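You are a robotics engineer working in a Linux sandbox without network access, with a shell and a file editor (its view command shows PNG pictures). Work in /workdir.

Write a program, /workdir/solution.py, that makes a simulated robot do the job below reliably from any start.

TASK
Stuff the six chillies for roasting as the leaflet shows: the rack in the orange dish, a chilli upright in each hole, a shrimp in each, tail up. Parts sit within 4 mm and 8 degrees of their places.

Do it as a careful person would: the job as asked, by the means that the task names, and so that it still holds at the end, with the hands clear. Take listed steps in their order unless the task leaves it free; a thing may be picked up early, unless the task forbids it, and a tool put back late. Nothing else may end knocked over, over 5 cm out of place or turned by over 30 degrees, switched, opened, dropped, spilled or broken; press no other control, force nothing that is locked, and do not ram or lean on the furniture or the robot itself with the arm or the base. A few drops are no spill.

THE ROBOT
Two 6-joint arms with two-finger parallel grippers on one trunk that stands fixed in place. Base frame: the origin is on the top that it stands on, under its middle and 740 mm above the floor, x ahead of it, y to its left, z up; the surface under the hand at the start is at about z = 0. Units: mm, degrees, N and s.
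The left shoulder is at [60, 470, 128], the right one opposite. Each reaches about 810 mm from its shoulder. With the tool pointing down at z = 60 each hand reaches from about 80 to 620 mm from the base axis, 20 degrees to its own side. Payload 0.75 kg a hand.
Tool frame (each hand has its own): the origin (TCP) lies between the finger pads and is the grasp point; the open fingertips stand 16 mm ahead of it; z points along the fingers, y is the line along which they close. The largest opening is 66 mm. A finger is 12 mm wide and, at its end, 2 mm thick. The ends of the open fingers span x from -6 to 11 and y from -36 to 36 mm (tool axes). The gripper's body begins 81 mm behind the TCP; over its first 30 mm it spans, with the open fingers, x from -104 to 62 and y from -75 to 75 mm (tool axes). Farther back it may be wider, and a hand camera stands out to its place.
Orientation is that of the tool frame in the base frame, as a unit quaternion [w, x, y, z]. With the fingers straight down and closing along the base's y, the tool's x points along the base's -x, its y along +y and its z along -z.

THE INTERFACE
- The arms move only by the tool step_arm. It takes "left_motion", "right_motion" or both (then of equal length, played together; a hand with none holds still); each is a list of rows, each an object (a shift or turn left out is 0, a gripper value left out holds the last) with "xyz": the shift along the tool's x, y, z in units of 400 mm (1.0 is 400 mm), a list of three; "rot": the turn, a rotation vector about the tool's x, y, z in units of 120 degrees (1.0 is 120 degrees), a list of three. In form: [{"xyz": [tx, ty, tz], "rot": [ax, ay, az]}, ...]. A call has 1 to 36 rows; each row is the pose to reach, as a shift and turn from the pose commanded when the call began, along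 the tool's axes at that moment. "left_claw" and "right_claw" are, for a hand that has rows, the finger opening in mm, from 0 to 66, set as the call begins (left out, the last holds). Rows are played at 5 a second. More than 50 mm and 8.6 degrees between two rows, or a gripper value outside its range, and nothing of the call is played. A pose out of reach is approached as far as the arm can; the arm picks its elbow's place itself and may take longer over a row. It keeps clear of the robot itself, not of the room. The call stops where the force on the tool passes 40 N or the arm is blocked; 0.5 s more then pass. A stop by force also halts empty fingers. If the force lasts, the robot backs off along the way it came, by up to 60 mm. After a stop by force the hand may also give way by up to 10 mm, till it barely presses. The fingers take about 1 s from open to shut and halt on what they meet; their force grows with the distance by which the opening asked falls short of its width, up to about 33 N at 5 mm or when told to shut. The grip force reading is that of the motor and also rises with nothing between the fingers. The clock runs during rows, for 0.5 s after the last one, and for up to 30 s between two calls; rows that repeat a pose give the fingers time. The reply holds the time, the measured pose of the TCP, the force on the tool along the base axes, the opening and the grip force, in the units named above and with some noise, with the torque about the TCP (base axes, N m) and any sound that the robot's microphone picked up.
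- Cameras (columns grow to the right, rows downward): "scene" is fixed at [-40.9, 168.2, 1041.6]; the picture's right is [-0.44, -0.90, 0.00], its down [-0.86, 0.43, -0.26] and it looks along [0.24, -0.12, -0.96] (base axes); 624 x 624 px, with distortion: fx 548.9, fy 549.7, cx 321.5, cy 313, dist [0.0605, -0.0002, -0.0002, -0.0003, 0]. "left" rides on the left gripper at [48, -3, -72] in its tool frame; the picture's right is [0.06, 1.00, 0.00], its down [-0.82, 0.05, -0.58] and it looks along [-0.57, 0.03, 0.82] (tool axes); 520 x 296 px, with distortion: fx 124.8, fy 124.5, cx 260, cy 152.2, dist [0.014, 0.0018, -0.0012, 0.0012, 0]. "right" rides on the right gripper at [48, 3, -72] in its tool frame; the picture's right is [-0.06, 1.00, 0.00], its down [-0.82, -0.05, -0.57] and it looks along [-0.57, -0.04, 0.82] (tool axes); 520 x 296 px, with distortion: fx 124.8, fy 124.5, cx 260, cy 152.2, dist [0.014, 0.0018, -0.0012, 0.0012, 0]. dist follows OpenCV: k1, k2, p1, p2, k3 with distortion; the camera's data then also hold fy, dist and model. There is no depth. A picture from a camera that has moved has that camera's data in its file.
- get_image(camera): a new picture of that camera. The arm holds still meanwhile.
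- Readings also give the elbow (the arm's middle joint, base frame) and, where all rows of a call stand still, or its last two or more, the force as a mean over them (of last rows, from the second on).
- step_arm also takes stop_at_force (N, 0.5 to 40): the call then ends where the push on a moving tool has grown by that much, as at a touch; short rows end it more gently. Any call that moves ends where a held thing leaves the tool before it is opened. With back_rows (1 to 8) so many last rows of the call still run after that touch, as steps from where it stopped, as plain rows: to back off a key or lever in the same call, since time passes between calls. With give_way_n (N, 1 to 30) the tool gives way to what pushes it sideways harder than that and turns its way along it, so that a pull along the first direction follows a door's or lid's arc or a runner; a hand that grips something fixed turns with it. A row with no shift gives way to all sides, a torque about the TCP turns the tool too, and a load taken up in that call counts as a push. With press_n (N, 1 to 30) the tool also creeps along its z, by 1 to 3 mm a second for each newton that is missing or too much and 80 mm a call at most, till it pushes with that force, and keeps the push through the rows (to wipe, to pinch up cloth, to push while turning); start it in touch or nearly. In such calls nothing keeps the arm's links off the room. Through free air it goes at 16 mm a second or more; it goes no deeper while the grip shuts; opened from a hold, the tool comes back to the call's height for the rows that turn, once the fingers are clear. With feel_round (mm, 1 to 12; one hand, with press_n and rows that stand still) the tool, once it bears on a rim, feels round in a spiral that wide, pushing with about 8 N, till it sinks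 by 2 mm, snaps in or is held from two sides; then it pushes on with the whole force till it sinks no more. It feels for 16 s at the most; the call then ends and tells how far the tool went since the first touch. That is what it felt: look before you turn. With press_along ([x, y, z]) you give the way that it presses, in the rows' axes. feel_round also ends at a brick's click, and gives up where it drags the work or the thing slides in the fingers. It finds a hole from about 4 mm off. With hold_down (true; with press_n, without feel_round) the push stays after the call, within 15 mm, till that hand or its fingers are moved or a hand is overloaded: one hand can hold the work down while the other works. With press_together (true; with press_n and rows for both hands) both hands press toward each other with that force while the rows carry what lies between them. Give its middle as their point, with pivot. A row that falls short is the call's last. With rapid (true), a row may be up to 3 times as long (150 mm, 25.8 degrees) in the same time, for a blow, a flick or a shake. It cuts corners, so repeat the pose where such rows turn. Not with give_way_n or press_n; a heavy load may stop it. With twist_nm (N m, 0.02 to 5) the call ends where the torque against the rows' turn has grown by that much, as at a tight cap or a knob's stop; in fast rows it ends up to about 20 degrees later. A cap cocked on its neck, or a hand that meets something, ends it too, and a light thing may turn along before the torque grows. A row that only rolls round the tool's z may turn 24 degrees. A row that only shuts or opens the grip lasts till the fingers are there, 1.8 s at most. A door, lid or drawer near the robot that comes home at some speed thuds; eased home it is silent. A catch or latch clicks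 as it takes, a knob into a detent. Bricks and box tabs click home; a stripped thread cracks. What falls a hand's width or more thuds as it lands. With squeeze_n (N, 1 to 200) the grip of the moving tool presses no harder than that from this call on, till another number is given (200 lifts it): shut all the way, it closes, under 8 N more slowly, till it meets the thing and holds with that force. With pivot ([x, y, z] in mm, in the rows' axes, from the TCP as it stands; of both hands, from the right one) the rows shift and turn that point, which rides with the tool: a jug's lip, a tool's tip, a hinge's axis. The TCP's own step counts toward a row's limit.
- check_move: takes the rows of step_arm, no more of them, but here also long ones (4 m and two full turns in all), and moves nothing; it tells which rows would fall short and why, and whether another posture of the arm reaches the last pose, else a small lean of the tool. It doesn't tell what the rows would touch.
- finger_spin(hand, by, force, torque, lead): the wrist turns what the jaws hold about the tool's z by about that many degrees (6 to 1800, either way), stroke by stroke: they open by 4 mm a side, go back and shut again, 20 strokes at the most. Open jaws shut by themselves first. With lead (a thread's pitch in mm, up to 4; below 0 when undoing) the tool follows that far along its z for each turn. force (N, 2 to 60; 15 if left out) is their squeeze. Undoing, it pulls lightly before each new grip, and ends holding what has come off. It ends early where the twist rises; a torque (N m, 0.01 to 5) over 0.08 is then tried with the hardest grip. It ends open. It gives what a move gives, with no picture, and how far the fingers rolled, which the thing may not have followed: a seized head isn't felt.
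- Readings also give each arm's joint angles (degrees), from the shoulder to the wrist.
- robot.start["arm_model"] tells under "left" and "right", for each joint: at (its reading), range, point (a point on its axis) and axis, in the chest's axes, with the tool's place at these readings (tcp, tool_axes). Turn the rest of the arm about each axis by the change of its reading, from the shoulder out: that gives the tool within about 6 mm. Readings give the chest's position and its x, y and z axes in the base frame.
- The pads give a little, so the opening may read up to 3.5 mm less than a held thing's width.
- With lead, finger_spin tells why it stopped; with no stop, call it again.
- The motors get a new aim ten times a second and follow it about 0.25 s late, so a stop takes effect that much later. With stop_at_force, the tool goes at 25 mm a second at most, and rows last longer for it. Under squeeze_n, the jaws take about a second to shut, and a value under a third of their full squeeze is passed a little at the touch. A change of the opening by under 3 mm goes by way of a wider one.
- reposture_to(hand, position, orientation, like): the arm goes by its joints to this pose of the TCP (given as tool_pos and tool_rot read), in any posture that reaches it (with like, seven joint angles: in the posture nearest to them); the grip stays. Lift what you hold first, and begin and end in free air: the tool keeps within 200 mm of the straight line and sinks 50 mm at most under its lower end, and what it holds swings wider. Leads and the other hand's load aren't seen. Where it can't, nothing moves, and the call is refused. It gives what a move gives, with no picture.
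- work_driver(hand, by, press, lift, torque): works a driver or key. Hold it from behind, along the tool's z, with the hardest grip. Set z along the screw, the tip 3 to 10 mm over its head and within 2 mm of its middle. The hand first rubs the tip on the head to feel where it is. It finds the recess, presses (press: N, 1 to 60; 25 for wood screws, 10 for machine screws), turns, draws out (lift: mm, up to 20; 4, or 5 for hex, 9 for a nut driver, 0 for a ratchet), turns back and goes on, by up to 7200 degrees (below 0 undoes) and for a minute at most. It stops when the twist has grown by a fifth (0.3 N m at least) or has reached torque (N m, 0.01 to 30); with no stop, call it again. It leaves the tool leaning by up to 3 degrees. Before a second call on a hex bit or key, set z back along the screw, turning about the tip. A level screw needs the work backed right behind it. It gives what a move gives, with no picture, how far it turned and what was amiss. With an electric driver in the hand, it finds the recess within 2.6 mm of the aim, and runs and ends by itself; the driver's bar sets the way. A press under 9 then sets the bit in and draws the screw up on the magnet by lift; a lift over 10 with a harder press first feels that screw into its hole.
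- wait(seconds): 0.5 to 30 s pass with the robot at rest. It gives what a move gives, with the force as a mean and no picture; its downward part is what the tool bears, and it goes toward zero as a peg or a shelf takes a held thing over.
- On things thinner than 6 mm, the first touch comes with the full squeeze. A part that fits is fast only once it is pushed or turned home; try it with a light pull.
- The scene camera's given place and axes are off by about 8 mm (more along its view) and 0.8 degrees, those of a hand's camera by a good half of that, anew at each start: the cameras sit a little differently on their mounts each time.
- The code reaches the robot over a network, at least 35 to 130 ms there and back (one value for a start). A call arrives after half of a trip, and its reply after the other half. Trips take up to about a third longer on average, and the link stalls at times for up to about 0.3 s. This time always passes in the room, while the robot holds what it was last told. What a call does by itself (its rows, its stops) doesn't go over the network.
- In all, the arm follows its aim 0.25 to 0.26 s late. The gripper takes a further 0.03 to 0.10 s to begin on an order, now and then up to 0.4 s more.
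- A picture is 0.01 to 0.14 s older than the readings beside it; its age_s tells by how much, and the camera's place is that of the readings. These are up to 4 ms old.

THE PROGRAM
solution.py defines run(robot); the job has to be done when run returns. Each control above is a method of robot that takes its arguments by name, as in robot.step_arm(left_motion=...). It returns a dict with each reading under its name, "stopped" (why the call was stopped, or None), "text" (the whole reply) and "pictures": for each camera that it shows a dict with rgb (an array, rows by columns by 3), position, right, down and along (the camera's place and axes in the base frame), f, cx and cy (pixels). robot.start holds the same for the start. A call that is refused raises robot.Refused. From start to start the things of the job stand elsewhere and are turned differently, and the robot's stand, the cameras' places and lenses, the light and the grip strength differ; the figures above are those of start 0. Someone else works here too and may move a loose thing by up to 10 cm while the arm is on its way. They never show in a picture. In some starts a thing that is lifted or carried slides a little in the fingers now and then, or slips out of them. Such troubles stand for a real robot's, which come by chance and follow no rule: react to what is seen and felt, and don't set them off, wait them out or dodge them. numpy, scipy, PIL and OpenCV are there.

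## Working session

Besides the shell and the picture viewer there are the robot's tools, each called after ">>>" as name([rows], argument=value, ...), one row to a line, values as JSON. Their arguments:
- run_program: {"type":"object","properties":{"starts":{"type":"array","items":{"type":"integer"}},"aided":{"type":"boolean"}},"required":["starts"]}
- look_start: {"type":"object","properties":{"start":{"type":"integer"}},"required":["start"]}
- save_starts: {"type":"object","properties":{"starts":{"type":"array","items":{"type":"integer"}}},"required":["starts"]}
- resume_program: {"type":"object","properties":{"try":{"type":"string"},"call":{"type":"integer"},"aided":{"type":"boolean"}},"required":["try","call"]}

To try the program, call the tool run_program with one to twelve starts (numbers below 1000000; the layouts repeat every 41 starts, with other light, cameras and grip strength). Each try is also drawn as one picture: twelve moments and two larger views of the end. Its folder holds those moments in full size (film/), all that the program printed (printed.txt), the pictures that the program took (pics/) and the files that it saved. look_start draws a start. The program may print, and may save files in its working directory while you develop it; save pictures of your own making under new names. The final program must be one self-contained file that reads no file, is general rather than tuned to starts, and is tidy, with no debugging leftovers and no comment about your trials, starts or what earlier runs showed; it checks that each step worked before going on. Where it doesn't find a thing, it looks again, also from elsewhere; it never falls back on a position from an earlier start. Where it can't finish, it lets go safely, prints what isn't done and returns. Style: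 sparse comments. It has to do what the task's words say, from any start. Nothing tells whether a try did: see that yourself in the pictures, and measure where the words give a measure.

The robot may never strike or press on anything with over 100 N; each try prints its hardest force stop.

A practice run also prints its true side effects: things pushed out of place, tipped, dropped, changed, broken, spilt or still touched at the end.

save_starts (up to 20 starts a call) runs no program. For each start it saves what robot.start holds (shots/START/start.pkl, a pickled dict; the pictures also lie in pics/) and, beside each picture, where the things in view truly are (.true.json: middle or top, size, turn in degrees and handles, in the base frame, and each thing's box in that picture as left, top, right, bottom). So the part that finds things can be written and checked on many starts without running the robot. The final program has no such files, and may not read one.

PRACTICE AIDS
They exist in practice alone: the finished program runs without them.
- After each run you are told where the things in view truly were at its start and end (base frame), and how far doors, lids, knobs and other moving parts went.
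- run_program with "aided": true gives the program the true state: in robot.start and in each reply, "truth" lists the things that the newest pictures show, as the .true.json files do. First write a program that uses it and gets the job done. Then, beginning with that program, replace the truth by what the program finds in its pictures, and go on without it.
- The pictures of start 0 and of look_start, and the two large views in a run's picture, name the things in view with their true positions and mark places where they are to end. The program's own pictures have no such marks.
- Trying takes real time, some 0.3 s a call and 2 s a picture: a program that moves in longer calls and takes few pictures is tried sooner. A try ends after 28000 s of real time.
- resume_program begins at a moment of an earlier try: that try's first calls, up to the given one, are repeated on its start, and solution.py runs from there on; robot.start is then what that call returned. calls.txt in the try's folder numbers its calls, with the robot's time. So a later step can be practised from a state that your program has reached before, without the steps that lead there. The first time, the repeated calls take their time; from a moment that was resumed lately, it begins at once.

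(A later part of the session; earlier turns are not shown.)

```bash
cd /workdir; cat src/bench.py
```

```text
# ------------------------------------------------------------------- bench

# Views for the left arm, mirrored for the right: target, distance, the tool's heading, and the way and angle of the slant.
TOUR = [((260, 290), 370, 180, 0, 0), ((230, 30), 320, 180, -90, 12), ((400, 20), 290, 180, 0, 20), ((280, 130), 330, -90, -90, 15),
        ((280, 300), 290, 90, 0, 20), ((290, 40), 250, 135, -60, 30), ((270, 290), 270, -135, -90, 25), ((300, 0), 230, -120, -30, 25)]
FLATS = ("shrimp board", "dish", "rack", "chilli board")
OPEN, LEAFLET_BAR = 66, 0.55


class Setback(Exception):
    """A step went wrong; it may be tried again."""


class Bench:
    """What is known of the things on the top, and the ways to move among them and look at them."""

    def __init__(self, robot):
        self.robot = robot
        self.arms = [Arm(robot, "right"), Arm(robot, "left")]
        self.world = World(self.arms)
        self.parts, self.parked, self.doubted = [], set(), set()
        self.leaflet, self.leaflet_score = flat_pose(460, 0, -90), LEAFLET_BAR
        self.charted, self.seated, self.fallen, self.views = False, False, False, {}

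    def carrier(self, name):
        return partial(self.world.spot, name) if name else pose

    def lying(self, food):
        return [part for part in self.parts if part.kind is food and part.hole is None and all(part is not arm.held for arm in self.arms)]

    def standing(self, food, hole):
        return next((part for part in self.parts if part.kind is food and part.hole == hole), None)

    def count(self, food):
        return sum(part.kind is food for part in self.parts)

    def nearer_arm(self, point):
        return min(self.arms, key=lambda arm: np.linalg.norm(arm.chain.shoulder - point))

    def room(self, mover, skip=()):
        room = Room()
        room.posts += [(0, 0, radius, top) for radius, top in ((62, 50), (48, 130), (32, 1100))]
        room.box(self.leaflet @ pose(rot([-20, 0, 0])), [-350, -8, -50], [350, 200, 290])
        for arm in self.arms:
            room.posts += [(*arm.chain.shoulder[:2], radius, top) for radius, top in ((116, 84), (76, 190))]
            if arm is not mover and arm not in skip:
                room.add(arm_balls(arm, arm.q, np.vstack([HAND_BALLS, [[0, 0, -35, 55]]])))
        frames = [(name, self.world.spot(name)) for name in self.world.known if name not in skip]
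        if self.seated and "dish" not in skip:
            frames.append(("dish", shifted(self.world.spot("rack"), -FLOOR * UP)))
        for part in self.parts:
            if part.kind is RACK and part not in skip:
                frames.append(("rack", part.T))
            elif part not in skip:
                room.add(placed(part.T, part.kind.balls))
        for name, T in frames:
            for low, high in BOXES[name]:
                room.box(T, low, high)
        return room

    def free_space(self, arm, skip=()):
        """The room to keep clear of; while things are unaccounted for, it takes in all that may stand on the top."""
        room = self.room(arm, (arm.held, *skip))
        if not self.charted:
            room.box(pose(), [100, -600, 0], [520, 600, 110 if any(part.hole is not None for part in self.parts) else 80])
        return room

    @staticmethod
    def balls(arm):
        hand = hand_balls(arm.opening)
        return hand if arm.held is None else np.vstack([hand, placed(arm.held.local, arm.held.kind.balls)])

    # Moving

    def check(self, arm, went):
        part = arm.held
        if part is not None and not (part.hold.width[0] < arm.opening < part.hold.width[1] and arm.squeeze > 3):
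            self.lose(arm)
            raise Setback(f"the {part.kind.name} left the fingers")
        if not went:
            raise Setback(f"the {arm.side} arm was stopped: {arm.reply['stopped']}")

    def lose(self, arm):
        part, arm.held, arm.load = arm.held, None, 0.0
        self.parts.remove(part)
        self.fallen = part.kind is RACK
        arm.grip(part.hold.release)

    def travel(self, arm, q):
        route = None if q is None else find_route(arm, self.free_space(arm), q, self.balls(arm))
        if route is None:
            raise Setback(f"the {arm.side} arm has no clear way")
        self.parked.discard(arm)
        self.check(arm, arm.follow(route, rest=2))

    def reach(self, arm, T, step=12.0, within=None, point=(0, 0, 0), **options):
        path = arm.line(T, step)
        if path is None:
            raise Setback(f"the {arm.side} arm doesn't reach")
        self.check(arm, arm.follow(path, **options))
        if within:
            self.check(arm, arm.settle(T, within, point))
        return apply(arm.T, point) - apply(T, point)

    def park(self, arm):
        if arm not in self.parked:
            self.travel(arm, arm.solve(pose(tool_axes(180, 0), [300, arm.chain.shoulder[1], 220])))
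            self.parked.add(arm)

    def other(self, arm):
        return self.arms[arm is self.arms[0]]

    def make_way(self, arm):
        if self.other(arm).held is None:
            self.park(self.other(arm))

    def open_wide(self, arm):
        if arm.held is None and arm.opening < OPEN - 3:
            arm.grip(OPEN, rows=2)

    # Looking

    def look(self, arm):
        view = View(arm, self.robot.get_image(camera=arm.side)["pictures"][arm.side])
        if not self.charted and arm.opening > OPEN - 3:
            self.world.seat_camera(view)
        view.shown, missed = self.world.absorb(view, lambda name: self.room(arm, [name]))
        self.doubted = (self.doubted | missed) - view.shown
        self.views[arm] = view
        return view

    def prospect(self, arm, q, name):
        """How much of a flat thing's outline, lengthwise and across, a picture from q would show."""
        now, arm.q = arm.q, q
        room = self.room(arm, [name])
        edges = self.world.in_sight(self.views[arm], name, arm.camera(q, arm.error)[0], self.world.x, lambda name: room)
        arm.q = now
        lengthwise = np.sum(np.abs(edges[:, 1, 0]) > 0.7)
        return np.sqrt(lengthwise * (len(edges) - lengthwise))

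    def peer(self, arm, name, options, tries=2):
        """Look for a partly hidden thing from the best of these postures, till it shows where it was thought."""
        room, balls = self.free_space(arm), self.balls(arm)
        options = [q for q in options if q is not None and strain(q) < 3 and clearance(arm, room, q, balls) > 25]
        options.sort(key=lambda q: np.abs(q - arm.q).sum() / 25 - min(self.prospect(arm, q, name), 35))
        for q in options[:tries]:
            self.travel(arm, q)
            view = self.look(arm)
            if name in view.shown:
                return view
        return None

    def glance(self, arm, target, *wish):
        self.make_way(arm)
        self.open_wide(arm)
        q = gaze(arm, self.free_space(arm), self.balls(arm), np.asarray(target, float), *wish)
        if q is None:
            return None
        self.travel(arm, q)
        return self.look(arm)

    def tour(self, arm, shift=0.0):
        side = np.sign(arm.chain.shoulder[1])
        for (x, y), distance, head, toward, slant in TOUR:
            view = self.glance(arm, (x - shift / 2, side * (y + shift), 0), distance, side * head, side * toward, slant)
            if view is not None:
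                yield view

    def admit(self, view, name):
        """Look for a flat thing in a picture. Of its two like ways round, it gets the one nearer to what it had."""
        world, before = self.world, self.world.x[SPOTS[name]][2]

        def guesses(lift):
            return [(x, y, before + wrap(yaw - before, 180)) for score, x, y, yaw in flat_guesses(view, name, lift)[:3] if score > 0.36]

        places = guesses(world.stance[name][2, 3])
        if name == "rack" and self.fallen:
            # It may have come down on the dish's rim or on a board's edge.
            starts = [flat_pose(*place, lift) for lift in (0, 13, 26) for place in guesses(lift)]
            fits = [self.measure(RACK, T, raised(T, DECK), [8, 5, 3, 5, 5, 6], [view], [name]) for T in starts]
            fits = [found for found in fits if found.quality > 0.7 and found.count > 90]
            if not fits:
                return False
            place, world.stance[name] = split(max(fits, key=lambda found: found.quality).T)
            places = [place]
            if max(gap(world.stance[name], pose())) < 2.5:
                world.stance[name] = pose()
        found = world.admit(view, name, places, lambda name: self.room(view.arm, [name]))
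        if found:
            self.doubted.discard(name)
        return found

    def survey(self):
        """Find the flat things, and from them how each arm differs from its readings."""
        world = self.world
        for arm in self.arms:
            before = world.x.copy(), world.P.copy(), set(world.known)
            for shift in (0, 50, -50):
                agreed = 0
                for view in self.tour(arm, shift):
                    agreed += min(len(view.shown), 2)
                    for name in FLATS:
                        if name not in world.known and (world.known or name == FLATS[0] or shift):
                            self.admit(view, name)
                    if "rack" in world.known:
                        for score, *place in leaflet_guesses(view, world.x[SPOTS["rack"]][0] + 50):
                            if score > self.leaflet_score:
                                self.leaflet, self.leaflet_score = flat_pose(*place), score
                if agreed >= 7 and not self.doubted:
                    break
                world.keep(before[0].copy(), before[1].copy())
                world.known, self.doubted = set(before[2]), set()
            else:
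                raise Setback(f"the {arm.side} hand's pictures don't agree with each other")
        self.doubted.clear()
        self.locate(*(name for name in FLATS if name not in world.known))
        if self.leaflet_score == LEAFLET_BAR:
            self.leaflet[0, 3] = 15 + max(apply(world.spot(name), EDGES[name][:, 0])[:, 0].max() for name in FLATS)
        self.charted = True

    def locate(self, *names):
        """Find these flat things anew: first near where they were, then anywhere."""
        world, charted = self.world, self.charted
        missing = [name for name in FLATS if name in names]
        world.known -= set(missing)
        self.charted = False
        lookers = [self.other(arm) if arm.held.kind is RACK else arm for arm in self.arms if arm.held is not None]
        try:
            while missing:
                last = world.spot(missing[0])[:3, 3]
                arms = lookers or sorted(self.arms, key=lambda arm: arm is not self.nearer_arm(last))
                near = (self.glance(arms[0], last, 300, head) for head in (180, 130, -130) if last.any())
                for view in chain(filter(None, near), *(self.tour(arm, shift) for shift in (0, 60) for arm in arms)):
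                    missing = [name for name in missing if not self.admit(view, name)]
                    if not missing:
                        return
                raise Setback("not found: " + ", ".join(missing))
        finally:
            self.charted = charted

    def confirm(self, arm, *names):
        """Make sure that these flat things stand where they were thought."""
        unsure = [name for name in names if name in self.doubted or name not in self.world.known]
        if unsure and all(name in self.world.known for name in unsure):
            view = self.glance(arm, self.world.spot(unsure[0])[:3, 3], 240, 180)
            unsure = [name for name in unsure if view is None or name not in view.shown]
        if unsure:
            self.locate(*unsure)

    def ground(self, x, y):
        """What a thing at this spot lies on, and how high that is."""
        for name, height in (("rack", DECK), ("dish", FLOOR), ("chilli board", BOARD), ("shrimp board", BOARD)):
            T = self.world.spot(name)
            if name in self.world.known and np.all(np.abs(apply(inv(T), [x, y, 0])[:2]) < BOXES[name][0][1][:2]):
                return name, T[2, 3] + height
        return None, 0.0

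    def measure(self, kind, guess, pivot, spread, views, skip):
        hides = self.room(views[0].arm, skip).hides
        return fit(kind, guess, pivot, spread, [(view, hides) for view in views])

    def measure_lying(self, food, T, view, skip, wide=1.0):
        return self.measure(food, T, pose(None, food.centre(T)), [1, 1, 5 * wide, 3.5 * wide, 3.5 * wide, 0.7], [view], skip)

    def in_full_view(self, view, food, T, skip, within):
        eye, pts = view.C[:3, 3], apply(T, food.shape.centres)
        distance = np.linalg.norm(eye - food.centre(T))
        seen = view.clear(view.pixels(pts), 6) & ~self.room(view.arm, skip).hides(eye, pts)
        return seen.mean() > 0.8 and distance < within and eye[2] - food.centre(T)[2] > 0.6 * distance

    def review(self, view, food, wanted=None):
        """Bring the list of lying parts up to date with a picture."""
        for part in self.lying(food):
            if part is wanted or self.in_full_view(view, food, part.T, [part], 240):
                found = self.measure_lying(food, part.T, view, [part])
                if found.quality > food.bar and found.count > 20:
                    part.put(found.T)
                elif part is wanted or found.quality < food.bar - 0.15:
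                    self.parts.remove(part)
        for level in (0.7 * BOARD, FLOOR + DECK):
            for _, x, y, yaw, rest in food.guesses(view, level) if self.count(food) < 6 else []:
                name, ground = self.ground(x, y)
                T = food.lying(x, y, yaw, rest, ground)
                if abs(ground - level) < 10 and self.count(food) < 6 and self.is_new(food, T) and self.in_full_view(view, food, T, [], 330):
                    tries = [self.measure_lying(food, food.lying(x, y, yaw + turn, rest, ground), view, [], 1.6) for turn in food.turns]
                    found = max(tries, key=lambda found: found.quality)
                    if found.quality > food.bar and self.is_new(food, found.T):
                        self.parts.append(Part(food, self.carrier(name), found.T))

    def is_new(self, food, T):
        room = Room()
        for part in self.parts:
            room.add(placed(part.T, part.kind.balls))
        return np.median(room.gaps(placed(T, food.balls * [1, 1, 1, 0]))) > 2

    def search(self, food):
        """Look till all six are accounted for: on their board, round the dish, and then everywhere."""
        board, dish = self.world.spot(food.board), self.world.spot("rack" if self.seated else "dish")
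        spots = [board[:3, 3] + [x, y, 0] for x, y in ((-70, 0), (-100, 70), (-100, -70), (10, 70), (10, -70), (50, 0))]
        spots += [(board[:3, 3] + dish[:3, 3]) / 2] + [apply(dish, [x, y, 0]) for x, y in ((0, 0), (0, 110), (0, -110), (140, 0), (-140, 0))]
        spots += sorted((np.array([x, y, 0.0]) for x in (150, 290, 430) for y in range(-560, 561, 160)),
                        key=lambda spot: np.linalg.norm(spot - board[:3, 3]))
        for k, spot in enumerate(spots):
            if self.count(food) == 6:
                return
            view = self.glance(self.nearer_arm(spot + 0.3 * board[:3, 3]), spot, 210, 180 + 25 * ((k + 1) % 3 - 1))
            if view is not None:
                self.review(view, food)
```

```bash
cd /workdir; cat src/vision.py; cat dev/hooks.py; cat dev/snap.py
```

```text
# ---------------------------------------------------------------- pictures

def sample(image, px):
    flat = np.asarray(px, np.float32).reshape(-1, 2)
    grid = np.zeros((len(flat) // 512 + 1, 512, 2), np.float32)
    grid.reshape(-1, 2)[:len(flat)] = flat
    out = cv2.remap(image, grid, None, cv2.INTER_LINEAR, borderMode=cv2.BORDER_REPLICATE)
    return out.reshape((-1,) + image.shape[2:])[:len(flat)].reshape(np.shape(px)[:-1] + image.shape[2:])


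def ramp(value, low, high):
    return np.clip((value - low) / (high - low), 0, 1)


def disc(size):
    return cv2.getStructuringElement(cv2.MORPH_ELLIPSE, (size, size))


def structure(image):
    scale = 8 * (60 + image.mean(axis=2, keepdims=True))
    gx, gy = cv2.Sobel(image, -1, 1, 0) / scale, cv2.Sobel(image, -1, 0, 1) / scale
    return np.dstack([(gx * gx).sum(2), 2 * (gx * gy).sum(2), (gy * gy).sum(2)])


def find_edges(image, px, normal, reach):
    """Offset along each normal of the clearest edge nearby, and its contrast. In a grey image, only rises count."""
    s = np.arange(-reach - 1.5, reach + 1.51, 0.5)
    side = normal[:, ::-1] * [1, -1]
    line = px[:, None] + s[None, :, None] * normal[:, None]
    profile = sum(sample(image, line + k * side[:, None]) for k in (-1, 0, 1)) / 3
    step = profile[:, 4:] - profile[:, :-4]
    if image.ndim == 2:
        g = np.maximum(step, 0)
    else:
        g = np.linalg.norm(step, axis=2) / (60 + profile.mean(axis=(1, 2)))[:, None]
    s = s[3:-3]
    before, here, after = g[:, :-2], g[:, 1:-1], g[:, 2:]
    score = np.sqrt(here) * ((here >= before) & (here > after)) * np.exp(-0.5 * (s / reach) ** 2)
    rows, k = np.arange(len(px)), score.argmax(axis=1)
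    a, b, c = before[rows, k], here[rows, k], after[rows, k]
    offset = s[k] + 0.25 * np.clip((c - a) / np.maximum(2 * b - a - c, 1e-6), -1, 1)
    return offset, b * (score[rows, k] > 0)


def best_of_draws(score, cov, rounds=6, draws=300):
    """Cross-entropy search for the highest score, round zero."""
    rng = np.random.default_rng(0)
    values, vectors = np.linalg.eigh(cov)
    root = vectors * np.sqrt(np.maximum(values, 0))
    mean, spread = np.zeros(len(cov)), np.eye(len(cov))
    for k in range(rounds):
        Z = mean + rng.standard_normal((draws * (1 if k else 3), len(cov))) @ np.linalg.cholesky(spread).T
        Z[0] = mean
        elite = Z[np.argsort(0.15 * (Z * Z).sum(1) - score(Z @ root.T))[:draws // 12]]
        mean, spread = elite.mean(0), 1.2 * np.cov(elite.T) + 0.002 * np.eye(len(cov))
    return root @ elite[0]


def untwisted(pts, twists):
    """Camera-frame points as they are seen after each of these camera motions."""
    return (pts[None] - twists[:, None, 3:]) @ Rotation.from_rotvec(twists[:, :3], degrees=True).as_matrix()


class View:
    """A picture from a hand's camera, whose pose is C."""

    def __init__(self, arm, pic):
        self.arm, self.opening = arm, arm.opening
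        self.rgb = np.asarray(pic["rgb"], np.float32)
        self.soft = cv2.GaussianBlur(self.rgb, (0, 0), 0.6)
        self.size = np.array(self.rgb.shape[1::-1])
        self.focal = np.array([pic["f"], pic.get("fy", pic["f"])], float)
        self.centre = np.array([pic["cx"], pic["cy"]], float)
        self.dist = np.asarray(pic.get("dist", np.zeros(5)), float)
        axes = Rotation.from_matrix(np.array([pic["right"], pic["down"], pic["along"]], float).T).as_matrix()
        self.q = arm.chain.nearest(pose(axes, pic["position"]) @ inv(MOUNTS[arm.side]), arm.q)
        self.C = arm.camera(self.q, arm.error)[0]
        self.mask_fingers()

    def from_hand(self):
        """The same picture, with the tool's frame for the world's."""
        view = copy(self)
        view.C = self.arm.mount
        return view

    def project(self, pts):
        z = np.maximum(pts[..., 2], 0.3 * np.hypot(pts[..., 0], pts[..., 1]) + 1e-6)
        x, y = pts[..., 0] / z, pts[..., 1] / z
        k1, k2, p1, p2, k3 = self.dist
        r2 = x * x + y * y
        k = 1 + r2 * (k1 + r2 * (k2 + r2 * k3))
        u = x * k + 2 * p1 * x * y + p2 * (r2 + 2 * x * x)
        v = y * k + p1 * (r2 + 2 * y * y) + 2 * p2 * x * y
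        return np.stack([u, v], -1) * self.focal + self.centre

    def pixels(self, pts):
        return self.project(apply(inv(self.C), pts))

    def clear(self, px, margin=3):
        inside = np.all((px >= margin) & (px <= self.size - 1 - margin), axis=-1)
        return inside & (sample(self.fingers, px) < 0.5)

    def mask_fingers(self):
        mask, to_camera = np.zeros(self.rgb.shape[:2], np.float32), inv(self.arm.mount)
        for s in (1, -1):
            corners = np.array([[-22.8, 6.1, -44], [-0.7, 0, 16], [9.5, 0, 16], [19.5, 22, -34]])
            back, b, a, d = self.project(apply(to_camera, (corners + [0, self.opening / 2, 0]) * [1, s, 1]))
            outline = [b, a, d, d + [s * 400, 0], [d[0] + s * 400, 400], b + 3 * (back - b)]
            cv2.fillPoly(mask, [np.round(outline).astype(np.int32)], 1)
        mask[255:] = 1
        self.fingers = cv2.dilate(mask, np.ones((5, 5)))

    def trace(self, edges, to_camera):
        """Edge points in the camera's frame, their pixels, and the edges' normals in the picture."""
        pts = apply(to_camera, edges[:, 0])
        px = self.project(pts)
        along = unit(self.project(pts + 0.5 * edges[:, 1] @ to_camera[:3, :3].T) - px + 1e-9)
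        return pts, px, along[:, ::-1] * [1, -1]

    def slopes(self, pts, normal):
        """Pixels along each normal per unit of the camera's motion."""
        n = normal * self.focal / pts[:, 2:]
        a = np.c_[n, -(n * pts[:, :2]).sum(1) / pts[:, 2]]
        return np.c_[np.radians(np.cross(a, pts)), -a]

    @cached_property
    def gradients(self):
        return structure(cv2.GaussianBlur(self.rgb, (0, 0), 1.2)) * (1 - self.fingers[..., None])

    def edge_strength(self, px, normal):
        terms = np.stack([normal[..., 0] ** 2, normal[..., 0] * normal[..., 1], normal[..., 1] ** 2], -1)
        strength = np.sqrt(np.maximum((sample(self.gradients, px) * terms).sum(-1), 0))
        return np.minimum(strength / 0.07, 1) * np.all((px >= 0) & (px < self.size), axis=-1)

    @cached_property
    def colours(self):
        """Redness, yellowness and brightness, as logarithms, against those of the wooden top."""
        r, g, b = np.log(self.soft + 8).transpose(2, 0, 1)
        tones = np.dstack([r - g, g - b, g])
        some = tones[::3, ::3][self.fingers[::3, ::3] == 0]
        wood = some[(np.abs(some[:, 0] - 0.35) < 0.2) & (some[:, 1] > 0.42) & (some[:, 1] < 1.0) & (some[:, 2] > 4)]
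        return tones - (np.median(wood, axis=0) if len(wood) > 100 else np.float32([0.34, 0.55, 4.9]))

    @cached_property
    def glow(self):
        return 0.04 * np.sqrt(self.soft[..., 0] + self.soft[..., 1])

    @cached_property
    def redness(self):
        return 0.3 * np.tanh((self.colours[..., 0] - 0.6 * self.colours[..., 1]) / 0.4)

    @cached_property
    def flush(self):
        return 1.3 * np.clip(self.colours[..., 0], -0.1, 0.32)

    @cached_property
    def likeness(self):
        red, yellow, light = self.colours.transpose(2, 0, 1)
        pale = ramp(-yellow, 0.14, 0.3) * ramp(-red, 0.07, 0.15) * ramp(light, -0.9, -0.6)
        skin = ramp(yellow, 0.15, 0.4) * ramp(-np.abs(red + 0.1), -0.42, -0.32) * (1 - self.fingers)
        blotches = np.maximum(cv2.morphologyEx(light, cv2.MORPH_BLACKHAT, disc(15)), 2 * cv2.morphologyEx(light, cv2.MORPH_TOPHAT, disc(7)))
        skin = np.maximum(skin, ramp(blotches, 0.5, 0.8) * cv2.dilate(skin, disc(15)))
        return {"orange": ramp(red, 0.2, 0.45), "pale": pale, "white": pale * ramp(light, 0.1, 0.3),
                "green": ramp(-red, 0.25, 0.4) * ramp(yellow, 0.0, 0.3),
                "yellow": cv2.morphologyEx(skin, cv2.MORPH_CLOSE, disc(5)),
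                "red": ramp(red, 0.08, 0.22),
                "flesh": ramp(-np.abs(red + 0.11), -0.15, -0.08) * ramp(-np.abs(yellow + 0.24), -0.19, -0.12),
                "brown": ramp(-yellow, 0.03, 0.13) * ramp(-light, 0.02, 0.16) * ramp(-np.abs(red - 0.05), -0.22, -0.12)}

    def scan(self, stencils, edges, z, cell, turns, low, high, apart):
        """Slide and turn colour stencils and an outline over a level plane. Gives (score, x, y, yaw), best first."""
        xs, ys = np.arange(low[0], high[0], cell), np.arange(low[1], high[1], cell)
        pts = apply(inv(self.C), np.dstack([*np.meshgrid(xs, ys), np.full((len(ys), len(xs)), z)]))
        px, distance = self.project(pts), np.linalg.norm(pts, axis=2)
        seen = self.clear(px, 1) & (pts[..., 2] > 0.35 * distance) & (self.C[2, 3] - z > 0.45 * distance)
        if seen.sum() < 50:
            return []
        rows, columns = ndimage.find_objects(seen.astype(int))[0]
        xs, ys, px, seen = xs[columns], ys[rows], px[rows, columns], seen[rows, columns]
        xx, xy, yy = structure(sample(self.soft, px)).transpose(2, 0, 1)
        size = np.hypot(xx - yy, xy) + 1e-9
        weight = np.minimum(np.sqrt(size) / 0.06, 1) / size * seen
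        lines = [cv2.GaussianBlur(part * weight, (0, 0), 0.8) for part in (xx - yy, xy)]
        colours = [sample(self.likeness[colour], px) * seen for colour in stencils]
        n = len(next(iter(stencils.values())))
        scores = []
        for yaw in turns:
            turn = cv2.getRotationMatrix2D((n // 2, n // 2), -yaw, 1)
            kernels = [cv2.warpAffine(stencil, turn, (n, n)) for stencil in stencils.values()] + [*np.zeros((2, n, n), np.float32)]
            turned = edges @ rot([0, 0, yaw]).T
            j, i = (np.round(turned[:, 0, :2] / cell).astype(int) + n // 2).T
            c, s = turned[:, 1, :2].T
            np.add.at(kernels[-2], (i, j), (s * s - c * c) / len(edges))
            np.add.at(kernels[-1], (i, j), -2 * s * c / len(edges))
            parts = [cv2.filter2D(m, -1, k, borderType=cv2.BORDER_CONSTANT) for m, k in zip(colours + lines, kernels)]
            scores.append(np.sqrt(np.maximum(sum(parts[:-2]), 0) * np.maximum(sum(parts[-2:]), 0)))
        best, yaws = np.max(scores, axis=0), np.asarray(turns)[np.argmax(scores, axis=0)]
        peaks = np.argwhere((best == ndimage.maximum_filter(best, int(apart / cell))) & (best > 0.1))
        return sorted(((float(best[i, j]), xs[j], ys[i], float(yaws[i, j])) for i, j in peaks), reverse=True)


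def stencil_grid(radius, cell):
    v = np.arange(-int(radius / cell), int(radius / cell) + 1) * cell
    return np.meshgrid(v, v)


def balanced(inside, outside, weight=1.0):
    return (weight * (inside / inside.sum() - outside / outside.sum())).astype(np.float32)


def segment(a, b, spacing=6.0):
    a, b = np.asarray(a, float), np.asarray(b, float)
    n = max(2, int(np.linalg.norm(b - a) / spacing))
    pts = a + (b - a) * ((np.arange(n) + 0.5) / n)[:, None]
    return np.stack([pts, np.tile(unit(b - a), (n, 1))], 1)


def circle(centre, radius, n=18):
    a = 2 * np.pi * (np.arange(n) + 0.5) / n
    c, s = np.cos(a), np.sin(a)
    return np.stack([np.asarray(centre, float) + radius * np.c_[c, s, 0 * a], np.c_[-s, c, 0 * a]], 1)


def rectangle(half_x, half_y, z, corner, skip=0.0, spacing=6.0):
    """Anticlockwise, without the corners and without the middles of the short sides."""
    x, y = half_x - corner, half_y - corner
    half = np.vstack([segment([half_x, -y, z], [half_x, -skip, z], spacing), segment([half_x, skip, z], [half_x, y, z], spacing),
                      segment([x, half_y, z], [-x, half_y, z], spacing)])
    return np.vstack([half, half * [-1, -1, 1]])


def finger_edges(opening):
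    tip, heel, back, outer = np.array([[9.5, 0, 16], [-0.7, 0, 16], [-22.8, 6.1, -44], [17.4, 17.8, -24]]) + [0, opening / 2, 0]
    one = np.vstack([segment(tip, heel, 1.7)[1:-1], segment(heel, back, 2.7)[1:-1], segment(outer, tip, 2.3)[1:-1]])
    return np.vstack([one, one * [[1, -1, 1], [-1, 1, -1]]])

# ---- dev hooks
import pickle, time, traceback
np.set_printoptions(precision=1, suppress=True, linewidth=220)
LIMIT=1100; LOG=[]; TR=[]; STATE={'truth':None,'t':0,'depth':0}
TN={'dish':'roasting dish','rack':'chilli rack','chilli board':'chilli board','shrimp board':'shrimp board'}
def note(*a):
    TR.append(f"{len(LOG)-1:4d} {STATE['t']:5.0f}s "+' '*STATE['depth']+' '.join(str(x) for x in a))
def strip(d):
    d=dict(d)
    if d.get('pictures'): d['pictures']={k:{a:b for a,b in p.items() if a!='rgb'} for k,p in d['pictures'].items()}
    return d
class Rec:
    def __init__(s,r): s.r=r; s.start=r.start; s.Refused=r.Refused; LOG.append(('start',None,strip(r.start)))
    def __getattr__(s,n):
        def f(**k):
            if len(LOG)>LIMIT: raise RuntimeError('call limit')
            try: d=getattr(s.r,n)(**k)
            except s.Refused as e:
                LOG.append((n,k,{'refused':str(e)})); note('REFUSED',n,e); raise
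            LOG.append((n,k,strip(d))); STATE['t']=d.get('t',STATE['t'])
            if n=='get_image': STATE['truth']=d.get('truth')
            if d.get('stopped'): note('STOPPED',d['stopped'])
            for line in d['text'].split('\n'):
                if any(w in line for w in('sound','heard','thud','short','click')) and n!='check_move': note('TEXT',line[:200])
            return d
        return f
def show(x):
    if isinstance(x,Arm): return x.side
    if isinstance(x,Part): return f'<{x.kind.name} {x.hole} {(x.kind.centre(x.T) if isinstance(x.kind,Food) else x.T[:3,3])}>'
    if isinstance(x,(Food,Rack)): return x.name
    if isinstance(x,Plan): return f'Plan({x.score:.0f},{show(x.arm)},{show(x.part)}'+(',wall' if getattr(x.how,'aside',0) else '')+')'
    if isinstance(x,Fit): return f'Fit(n{x.count},q{x.quality:.2f})'
    if isinstance(x,(bool,int,str,type(None),np.bool_)): return str(x)
    if isinstance(x,float): return f'{x:.2f}'
    if isinstance(x,np.ndarray): return str(x) if x.ndim==1 else f'@{x[:3,3]}'
    return '_'
def traced(cls,name,before=True,after=None):
    if not hasattr(cls,name): return
    f=getattr(cls,name)
    def g(self,*a,**k):
        if before: note(name,*[show(x) for x in a])
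        STATE['depth']+=1; t0=time.process_time()
        try: r=f(self,*a,**k)
        except Setback as e:
            note('SETBACK in',name,e); raise
        finally: STATE['depth']-=1
        if after: after(self,r,time.process_time()-t0,*a)
        return r
    setattr(cls,name,g)
def true_centre(part): return apply(part.T,(0,0,36) if part.kind is CHILLI else (18,0,32))
def versus(part):
    if part.kind is RACK: ts=[t for t in STATE['truth'] or [] if t['name']==TN['rack']]; c=apply(part.T,[0,0,35])
    else: ts=[t for t in STATE['truth'] or [] if part.kind.name in t['name'] and t['name'][0] in 'hw']; c=true_centre(part)
    if not ts: return f'{c}'
    t=min(ts,key=lambda t:np.linalg.norm(c-t['centre']))
    return f"{c} err {c-t['centre']} tilt {angle(part.T[:3,2],UP):.1f}/{t['tilt']} yaw {bearing(part.T[:3,0]):.0f}/{t['yaw']}"
SNAPS={}
def carrier_name(J,p):
    c=p.carrier
    for a in J.arms:
        if a.held is p: return a.side
    return c.args[0] if isinstance(c,partial) else None
def hold_index(p): return None if p.hold is None else -1 if p.hold is p.kind.top else p.kind.sides.index(p.hold)
def state_of(J):
    W=J.world
    return dict(x=W.x.copy(),P=W.P.copy(),stance=dict(W.stance),fallen=J.fallen,known=set(W.known),leaflet=J.leaflet.copy(),charted=J.charted,seated=J.seated,doubted=set(J.doubted),
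        arms=[(a.q.copy(),a.opening,a in J.parked,a.command.copy(),a.way.copy(),a.lag.gain.copy(),a.lag.cov.copy(),a.load) for a in J.arms],
        parts=[('tab' if p.kind is TAB else p.kind.name,p.hole,p.local.copy(),carrier_name(J,p),hold_index(p)) for p in J.parts],truth=STATE['truth'],
        done=[(p.kind.name,p.hole) for p in J.kept if p in J.parts],drift=J.drift.copy(),unchecked=set(J.unchecked))
def load_state(J,s):
    W=J.world; W.keep(s['x'].copy(),s['P'].astype(float)); W.stance=dict(s['stance']) if 'stance' in s else {n:pose(None,[0,0,h]) for n,h in s['height'].items()}; J.fallen=s.get('fallen',False); W.known=set(s['known'])
    J.leaflet,J.charted,J.seated,J.doubted,J.unchecked=s['leaflet'],s['charted'],s['seated'],set(s['doubted']),set(s['unchecked'])
    K={'tab':TAB,'rack':RACK,'chilli':CHILLI,'shrimp':SHRIMP}; J.drift=s.get('drift',pose())
    for a,(q,o,p,c,w,g,cov,load) in zip(J.arms,s['arms']):
        a.q,a.opening,a.command,a.way,a.lag.gain,a.lag.cov,a.load=q,o,c,w,g.copy(),cov.copy(),load
        if p: J.parked.add(a)
    for kn,hole,local,car,hi in s['parts']:
        arm=next((a for a in J.arms if a.side==car),None)
        p=Part(K[kn],(lambda a=arm:a.T) if arm else J.carrier(car),pose()); p.local=local; p.hole=hole; J.parts.append(p)
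        p.hold=None if hi is None else p.kind.top if hi==-1 else p.kind.sides[hi]
        if arm: arm.held=p
        if (kn,hole) in s['done']: J.kept.add(p)
    J.truth=s['truth']
def snap(J,view):
    s=state_of(J); s['P']=s['P'].astype('f4'); s['view']=(view.arm.side,view.q.copy(),view.C.copy(),set(view.shown)); SNAPS[len(LOG)-1]=s
MARKS={}
def after_look(J,view,dt,arm):
    snap(J,view)
    o=[]
    for n in sorted(view.shown):
        t=[t for t in STATE['truth'] or [] if t['name']==TN[n]]; x=J.world.x[SPOTS[n]]
        o.append(n[:2]+(str(np.r_[x[:2]-t[0]['centre'][:2],wrap(x[2]-t[0]['yaw'],180)]) if t else ''))
    note('look',arm.side,arm.T[:3,3],*o,'DOUBT' if J.doubted else '',*J.doubted,f'{dt:.1f}s')

def truth_of(J,hole,T=None):
    T=T or STATE['truth']
    if not T: return ''
    r=[t for t in T if t['name']=='chilli rack']
    if r: STATE['rack']=r[0]
    rack=STATE['rack']; a=np.radians(rack['yaw']); X=np.array([np.cos(a),np.sin(a)]); X*=np.sign(-X[1]); Y=np.array([-X[1],X[0]])
    s=1 if hole<3 else -1; H=np.array(rack['centre'][:2])+HOLES[hole][0]*X+HOLES[hole][1]*Y; o=''
    for t in T:
        c=np.array(t['centre'])
        if t['name'][0]=='h' and np.linalg.norm(c[:2]-H)<12: o+=f" C t{t['tilt']} z{c[2]:.0f}"
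    for t in T:
        c=np.array(t['centre']); w=np.radians(t['yaw'])
        if t['name'][0]=='w' and np.linalg.norm(c[:2]-20*np.array([np.cos(w),np.sin(w)])-H)<20:
            spin=(t['yaw']-np.degrees(np.arctan2(*(s*Y)[::-1]))+180)%360-180
            o+=f" | S t{t['tilt']} spin{spin:.0f} out{(c[:2]-H)@Y*s-18:.1f} sd{(c[:2]-H)@X:.1f} z{c[2]:.0f}"
    return o

def est(J,hole):
    c,s=J.standing(CHILLI,hole),J.standing(SHRIMP,hole)
    if c is None: return 'empty'
    o=f"C{J.posture(c)[0][:2]}"
    if s: R=inv(c.T)@s.T; o+=f" S{J.posture(s)[0]} c{J.posture(s)[1]} r{rotvec(R[:3,:3])[1]:.1f} h{R[:3,3]-[0,0,33.5]}"
    return o
def rk():
    T=STATE['truth'] or []; r,d=[next((t for t in T if t['name']==n),None) for n in('chilli rack','roasting dish')]
    return f"R{r['centre'][0]-d['centre'][0]:.0f},{r['centre'][1]-d['centre'][1]:.0f},{(r['yaw']-d['yaw']+90)%180-90:.0f}" if r and d else 'R?'
def hook():
    def marked(name):
        f=getattr(Job,name)
        def g(J,*a):
            MARKS[len(LOG)-1]=state_of(J); return f(J,*a)
        setattr(Job,name,g)
    for n in 'fetch inspect nestle straighten seat_rack'.split(): marked(n)
    for n in 'survey locate search lift_rack bring_rack lower_rack seat_rack fetch lay_down deliver stand inspect regrip straighten nudge_rack nestle release lift_out fill recover close_on withdraw lose set_down set_right audit peer confirm'.split(): traced(Job,n)
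    traced(Job,'look',False,after_look)
    traced(Job,'admit',False,lambda J,r,dt,v,n: r and note('admit',n,J.world.x[SPOTS[n]],f'{dt:.1f}s'))
    for n in 'plan_rack plan_fetch plan_regrip plan_rest'.split(): traced(Job,n,False,lambda J,r,dt,*a,n=n:note(n,show(r),f'{dt:.1f}s'))
    traced(Job,'is_crooked',False,lambda J,r,dt,p,*a:p.kind is SHRIMP and note('crooked',p.hole,p.kind.name,r,*J.posture(p)))
    traced(Job,'best_stop',False,lambda J,r,dt,*a: J.holder() and note('best_stop',r))
    global fit
    real_fit=fit
    def fit(outline,guess,*a,**k):
        r=real_fit(outline,guess,*a,**k); STATE.setdefault('fits',[]).append(f'n{r.count},q{r.quality:.2f},{gap(r.T,guess)[0]:.0f}mm,{gap(r.T,guess)[1]:.0f}d'); return r
    def fits(): return ' '.join(STATE.pop('fits',[]))
    traced(Job,'measure_held',False,lambda J,r,dt,*v: note('held',r,versus(v[0].arm.held),fits()))
    traced(Job,'review',False,lambda J,r,dt,v,food,*a: note('review',food.name,J.count(food),*([versus(a[0])] if a and a[0] is not None else []),fits(),f'{dt:.1f}s'))
    def mis(J,r,dt):
        T=STATE['truth'] or []; a,b=[next((t['centre'][:2] for t in T if t['name']==TN[n]),[np.nan]*2) for n in('rack','dish')]
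        note('misfit',show(float(r)),J.world.x[SPOTS['rack']]-J.world.x[SPOTS['dish']],'true',np.subtract(a,b),fits()); note('#misfit',show(float(r)),rk())
    traced(Job,'rack_misfit',False,mis)
    def insp(J,r,dt,hole):
        note('fits',fits()); note('#insp',hole,rk(),truth_of(J,hole),'||',est(J,hole))
        for food in(CHILLI,SHRIMP):
            p=J.standing(food,hole)
            if p: note('stands',food.name,versus(p),'posture',*J.posture(p))
    traced(Job,'inspect',False,insp)
    traced(Job,'sight_mouth',False,lambda J,r,dt,arm,hole: note('#mouth',hole,rk(),truth_of(J,hole),'||',r,fits(),'rack' in J.views[arm].shown))
    traced(Job,'reach',False,lambda J,r,dt,arm,T,*a: note('reach',T[:3,3],'miss',r,'F',np.array(arm.reply[arm.side+'_force']),'o',arm.opening))
    traced(Job,'travel',False,lambda J,r,dt,arm,q: note('travel',arm.side,q.round(),f'{dt:.1f}s'))
    traced(Arm,'grip',False,lambda A,r,dt,*a: note('grip',*a,'->',r))
hook()
real_run=run
def run(robot):
    try: real_run(Rec(robot))
    except Exception: print(traceback.format_exc()[-1200:]); note(traceback.format_exc())
    finally:
        pickle.dump(LOG,open('log.pkl','wb')); pickle.dump(SNAPS,open('snaps.pkl','wb')); pickle.dump(MARKS,open('marks.pkl','wb')); open('trace.txt','w').write('\n'.join(TR)+'\n')
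        print('calls',len(LOG),'t',STATE['t'])
import os; os.environ['PARTS']='kin arm room vision shapes world food plan bench job'
exec(open('/workdir/dev/lib2.py').read()); cv2.setNumThreads(1)
from pics import picfiles,rundir
from functools import lru_cache
@lru_cache(4)
def loaded(name):
    d=rundir(name); return pickle.load(open(d+'/log.pkl','rb')),pickle.load(open(d+'/snaps.pkl','rb')),picfiles(d)
_h=open('/workdir/dev/hooks.py').read(); exec(_h[_h.index('def load_state'):_h.index('def snap(')])
def restore(name,call):
    """The Job as it stood right after this look, and the view."""
    L,S,F=loaded(name); J=Job(Fake(L[0][2])); load_state(J,S[call])
    return J,view_at(J,name,call)
def view_at(J,name,call):
    L,S,F=loaded(name); side,q,C,shown=S[call]['view']; arm=next(a for a in J.arms if a.side==side)
    keep=arm.q,arm.opening; arm.q,arm.opening=S[call]['arms'][J.arms.index(arm)][:2]
    v=View(arm,dict(L[call][2]['pictures'][side],rgb=cv2.imread(F[call])[...,::-1])); v.C,v.shown=C,shown; arm.q,arm.opening=keep
    J.views[arm]=v
    return v
def overlay(view,kind,T,s=3,col=(255,0,0),im=None):
    im=big(view,s) if im is None else im
    e,_=kind.outline(apply(inv(T),view.C[:3,3])); return dots(im,view.pixels(apply(T,e[:,0])),s,col)
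```

```bash
cd /workdir; cat src/shapes.py; cat dev/z3.py; cat dev/rackmove.py; cat dev/sub.py; ls dev/x; cat dev/x/base.py
```

```text
# ------------------------------------------------------------------ shapes

LENGTH, MOUTH, BORE = 72.0, 16.0, 13.7


class Shape:
    """Rings strung along a line in the x-z plane; `radii` lie in that plane and `widths` across it."""

    def __init__(self, x, z, radii, widths):
        self.centres, self.radii = np.c_[x, 0 * x, z], radii
        self.stretch = np.c_[np.ones(len(x)), widths / radii, np.ones(len(x))]
        step = np.gradient(self.centres, axis=0)
        self.along, self.slope = unit(step), np.gradient(np.maximum(radii, widths)) / np.linalg.norm(step, axis=1)
        self.balls = np.c_[self.centres, np.maximum(radii, widths)][1:-1:3]

    def flanks(self, eye):
        """Where lines of sight graze the body: points with outward normals, and their rings."""
        d = (eye - self.centres) / self.stretch
        ahead = (d * self.along).sum(1)
        across = d - ahead[:, None] * self.along + 1e-9
        c = (self.radii + self.slope * ahead) / np.linalg.norm(across, axis=1)
        u, s = unit(across), np.sqrt(np.maximum(1 - c * c, 0))
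        out = []
        for side in (1, -1):
            radial = c[:, None] * u + side * s[:, None] * np.cross(self.along, u)
            normal = unit((radial - self.slope[:, None] * self.along) / self.stretch)
            out.append(np.stack([self.centres + self.radii[:, None] * radial * self.stretch, normal], 1)[s > 0.3])
        return np.vstack(out), np.tile(np.flatnonzero(s > 0.3), 2)

    def ring(self, k, n, radius=None):
        a = 2 * np.pi * (np.arange(n) + 0.5) / n
        radial = np.cos(a)[:, None] * np.cross([0, 1, 0], self.along[k]) + np.sin(a)[:, None] * [0, 1, 0]
        return np.stack([self.centres[k] + (radius or self.radii[k]) * radial * self.stretch[k], unit(radial / self.stretch[k])], 1)

    def end(self, k, n, eye):
        """The part of an end's rim that lies on the outline."""
        ring, out = self.ring(k, n), self.along[k] * (1 if k else -1)
        sight = unit(eye - ring[:, 0])
        side, facing = ((ring[:, 1] - self.slope[k] * self.along[k]) * sight).sum(1), sight @ out
        normal = unit(np.abs(facing)[:, None] * ring[:, 1] + np.abs(side)[:, None] * out + 1e-9)
        return np.stack([ring[:, 0], normal], 1)[side * facing < 0]

    @staticmethod
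    def edges(surface, eye):
        return np.stack([surface[:, 0], unit(np.cross(eye - surface[:, 0], surface[:, 1]))], 1)


class Pod(Shape):
    def __init__(self):
        z = np.linspace(1, LENGTH, 22)
        radii = np.interp(z, (0, 3.5, 10, 20, 30, 45, 60, LENGTH), (1.1, 3.1, 6.4, 9.3, 12.2, 14.9, 16.9, MOUTH))
        super().__init__(0 * z, z, radii, radii)
        self.balls = np.vstack([self.balls[:-1], np.c_[self.ring(-1, 8, MOUTH - 3)[:, 0] - [0, 0, 4], np.full(8, 4.5)]])

    def outline(self, eye):
        """Edges as points and directions, and which of them border the mouth's bright rim."""
        edges = self.edges(np.vstack([self.flanks(eye)[0], self.end(0, 8, eye), self.end(-1, 28, eye)]), eye)
        is_open = unit(eye - self.centres[-1])[2] > 0.25
        if is_open:
            edges = np.vstack([edges[edges[:, 0, 2] < LENGTH - 1], circle(self.centres[-1], BORE, 30) * [[1], [-1]]])
        return edges, (edges[:, 0, 2] > LENGTH - 1) & is_open


def walled_in(eye, pts):
    """Which points in a chilli's frame don't show through its mouth."""
    depth = LENGTH - pts[:, 2:]
    passing = pts + (eye - pts) * depth / (eye[2] - pts[:, 2:])
    return (depth[:, 0] > 0) & (np.hypot(passing[:, 0], passing[:, 1]) > BORE - 2.5)


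class Curl(Shape):
    root, tip = 26, 1.1

    def __init__(self, straight=36.0, bend=24.3):
        s = np.linspace(0.9, 93.1, 33)
        a = np.clip((s - straight) / bend, 0, np.pi / 2)
        rest = s - straight - a * bend
        x, z = bend * (1 - np.cos(a)) + rest * np.sin(a), straight + bend * np.sin(a) + rest * np.cos(a)
        knots, s, body = (0, 5, 14, 25, 37, 50, 62, 73, 82, 94), np.linspace(0, 94, 33), (6, 7.9, 8.6, 8.6, 8.2, 7, 5.7)
        super().__init__(x, z, np.interp(s, knots, [*body, 3.9, 3.2, 2]), np.interp(s, knots, [*body, 4.2, 5.3, 6]))

    def outline(self, eye):
        """Edges as points and directions, and which of them border the red tail."""
        (flanks, rings), head = self.flanks(eye), self.end(0, 8, eye)
        sight, ahead = unit(eye - self.centres[self.root]), self.along[-1]
        edges, red = self.edges(np.vstack([flanks, head]), eye), np.r_[rings > self.root, np.zeros(len(head), bool)]
        if abs(sight @ ahead) < 0.85:
            across = unit(np.cross(sight, ahead))
            band = self.ring(self.root, 16)
            band = band[band[:, 1] @ unit(sight - (sight @ ahead) * ahead) > 0.5]
            band = np.stack([band[:, 0] - 1.2 * ahead, np.cross(ahead, band[:, 1])], 1)
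            fan = np.array([[self.centres[-1] + self.tip * ahead + [0, y, 0], [0, np.sign(across[1]), 0] if abs(across[1]) > 0.4 else across] for y in np.linspace(-4, 4, 6)])
            edges, red = np.vstack([edges, band, fan]), np.r_[red, np.ones(len(band) + len(fan), bool)]
        seen = ~shaded(eye, edges[:, 0], np.c_[self.centres, self.radii - 1.5][:self.root - 2], both_ways=True)
        return edges[seen], red[seen]


Fit = namedtuple("Fit", "T count quality")


def fit(kind, guess, pivot, spread, sights, search=True, filled=True):
    """Lay a thing's outline on pictures, turning and shifting it about the frame `pivot` within `spread`.

    `sights` pairs each view with a test for hidden points; `filled` also counts the colour inside the outline."""
    colour = kind.colour if filled else None
    spread, local, z = np.asarray(spread, float), inv(pivot) @ guess, np.zeros(6)

    def traces(z):
        T = pivot @ twist(z * spread) @ local
        for view, hidden in sights:
            edges, rim = kind.outline(apply(inv(T), view.C[:3, 3]))
            pts, px, normal = view.trace(edges, inv(view.C) @ T)
            ok = view.clear(px, 2) & (pts[:, 2] > 0.4 * np.linalg.norm(pts, axis=1)) & ~hidden(view.C[:3, 3], apply(T, edges[:, 0]))
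            if ok.any():
                yield view, edges[ok], rim[ok], pts[ok], px[ok], normal[ok]

    def filling(view, rim, pts, px, normal):
        if colour is None:
            return 0.0
        inward = normal * view.focal[0] / pts[:, 2:]
        contrast = sum(np.sign(mm) * sample(view.likeness[colour], px + mm * inward) for mm in (-5, -2, 2, 5))
        return 0.5 * contrast[..., ~rim].sum(-1) * len(rim) / max(np.sum(~rim), 20)

    def score(Z):
        turns = Rotation.from_rotvec(Z[:, :3] * spread[:3], degrees=True).as_matrix().transpose(0, 2, 1)
        total = np.zeros(len(Z))
        for view, edges, rim, pts, _, normal in seen:
            px = view.pixels(apply(pivot, apply(local, edges[:, 0]) @ turns + (Z[:, 3:] * spread[3:])[:, None]))
            strength = view.edge_strength(px, normal)
            if kind.tone == "flush" and rim.any():
                inner, outer = (sample(view.flush, px[:, rim] + way * normal[rim]) for way in (1.5, -1.5))
                strength[:, rim] = np.clip((inner - outer) / 0.25, 0, 1.5)
            total += strength.sum(1) + filling(view, rim, pts, px, normal)
        return total / 2

    if search:
        seen = list(traces(z))
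        z = best_of_draws(score, 1.3 * np.eye(6), rounds=5, draws=200)
    for reach in (3, 3, 2, 2, 1.5):
        H, g, count, merit = np.eye(6), -z, 0, 0.0
        centre = apply(pivot, z[3:] * spread[3:])
        for view, _, rim, pts, px, normal in traces(z):
            offset, contrast = np.where(rim, find_edges(getattr(view, kind.tone), px, normal, reach), find_edges(view.soft, px, normal, reach))
            moves = np.c_[turn_columns(view.C, pivot[:3, :3].T, centre), shift_columns(view.C) @ pivot[:3, :3]]
            slopes = view.slopes(pts, normal)
            J = -slopes @ moves * spread
            weight = (contrast > 0.07) / (1 + (4 * offset / reach) ** 2)
            H, g, count = H + J.T @ (J * weight[:, None]), g + J.T @ (weight * offset), count + len(px)
            met = np.sum((contrast > 0.07) & (np.abs(offset) < np.maximum(0.9, 0.6 * np.linalg.norm(slopes[:, 3:], axis=1))))
            share = 0 if colour is None else min(np.sum(~rim) / 20, 1)
            merit += (1 - share / 2) * met + 0.7 * filling(view, rim, pts, px, normal)
        z = z + np.linalg.solve(H, g)
    return Fit(pivot @ twist(z * spread) @ local, count, merit / max(count, 1))
exec(open('/workdir/dev/snap.py').read())
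exec(_h[_h.index('def truth_of'):_h.index('def est(')]); STATE={}
name,hole,a,b=sys.argv[1],*map(int,sys.argv[2:5]); L,S,F=loaded(name)
for i in range(a,b+1):
    T=L[i][2].get('truth'); r=[t for t in T if t['name']=='chilli rack']
    k=L[i][1]; side='left' if 'left_motion' in k else 'right'
    print(i,L[i][0][:4],len(k.get(side+'_motion',[])),r and (r[0]['centre'][:2],r[0]['yaw']),truth_of(None,hole,T),np.round(L[i][2][side+'_tool_pos'],1) if L[i][0]=='step_arm' else '',L[i][2].get(side+'_opening'))
import sys,re,numpy as np
sys.path.insert(0,'/workdir/dev')
from events import *
from collections import defaultdict
def named(name):
    """phase per call inside nestle, by order of reaches after the closing grip"""
    ph={}; top=None; k=0; hole=""
    for line in open(rundir(name)+'/trace.txt'):
        m=re.match(r'\s*(\d+)\s+\d+s\s+(\S+)\s*(\S*)',line)
        if not m: continue
        i,w=int(m[1]),m[2]
        if w in('nestle','nudge_rack','fetch','inspect','deliver','straighten','lift_out','seat_rack'): top=w; k=0; hole=m[3]
        if w in('reach','grip','travel','look'): k+=w=='reach'; ph.setdefault(i,(f'{top}.{w}{k if w=="reach" else m[3] if w=="grip" else ""}',hole))
    return ph
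if __name__=='__main__':
  A=defaultdict(list)
  for name in sys.argv[1:]:
    L,S=states(name); ph=named(name); keys=sorted(ph)
    for a,b in zip(keys,keys[1:]):
        if 'rack' in S[a] and 'rack' in S[b] and S[a]['rack'][2]==39:
            d=np.subtract(S[b]['rack'],S[a]['rack']); p,h=ph[b]
            s=(1 if int(h)<3 else -1) if h.isdigit() else 1
            A[p].append([s*d[0],d[1],d[3]])
  for p in sorted(A):
    v=np.array(A[p])
    if np.abs(v).sum()>0: print(f'{p:22s} n{len(v):4d} mean out {v[:,0].mean():5.2f} |x| {np.abs(v[:,0]).mean():.2f} |y| {np.abs(v[:,1]).mean():.2f} |yaw| {np.abs(v[:,2]).mean():.2f}  >=2mm: {(np.abs(v[:,:2]).max(1)>=2).sum()}')
def sub(f,a,b):
    f='/workdir/src/'+f if '/' not in f else f
    s=open(f).read(); assert s.count(a)==1,(f,a,s.count(a)); open(f,'w').write(s.replace(a,b))
def between(f,a,z,b):
    f='/workdir/src/'+f if '/' not in f else f
    s=open(f).read(); assert s.count(a)==1,(f,a,s.count(a)); i=s.index(a); j=s.index(z,i+len(a)) if z else len(s); open(f,'w').write(s[:i]+b+s[j:])
base.py
e1.py
e2.py
e3.py
mk.py
pole.py

def truth_of(J,hole,T=None):
    T=T or STATE['truth']; r=[t for t in T if t['name']=='chilli rack']
    if r: STATE['rack']=r[0]
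    rack=STATE['rack']; a=np.radians(rack['yaw']); X=np.array([np.cos(a),np.sin(a)]); X*=np.sign(-X[1]); Y=np.array([-X[1],X[0]])
    s=1 if hole<3 else -1; H=np.array(rack['centre'][:2])+HOLES[hole][0]*X+HOLES[hole][1]*Y; o=''
    for t in T:
        c=np.array(t['centre'])
        if t['name'][0]=='h' and np.linalg.norm(c[:2]-H)<12: o+=f" C t{t['tilt']} z{c[2]:.0f}"
    for t in T:
        c=np.array(t['centre']); w=np.radians(t['yaw'])
        if t['name'][0]=='w' and np.linalg.norm(c[:2]-20*np.array([np.cos(w),np.sin(w)])-H)<20:
            spin=(t['yaw']-np.degrees(np.arctan2(*(s*Y)[::-1]))+180)%360-180
            o+=f" | S t{t['tilt']} spin{spin:.0f} out{(c[:2]-H)@Y*s-18:.1f} sd{(c[:2]-H)@X:.1f} z{c[2]:.0f}"
    return o
def peek(J,hole,label,cam='scene'):
    J.robot.get_image(camera=cam); print(f"{label}:{truth_of(J,hole)}")
_print=print
def print(*a): _print(*a,file=open('out.txt','a')); note(*a)
```

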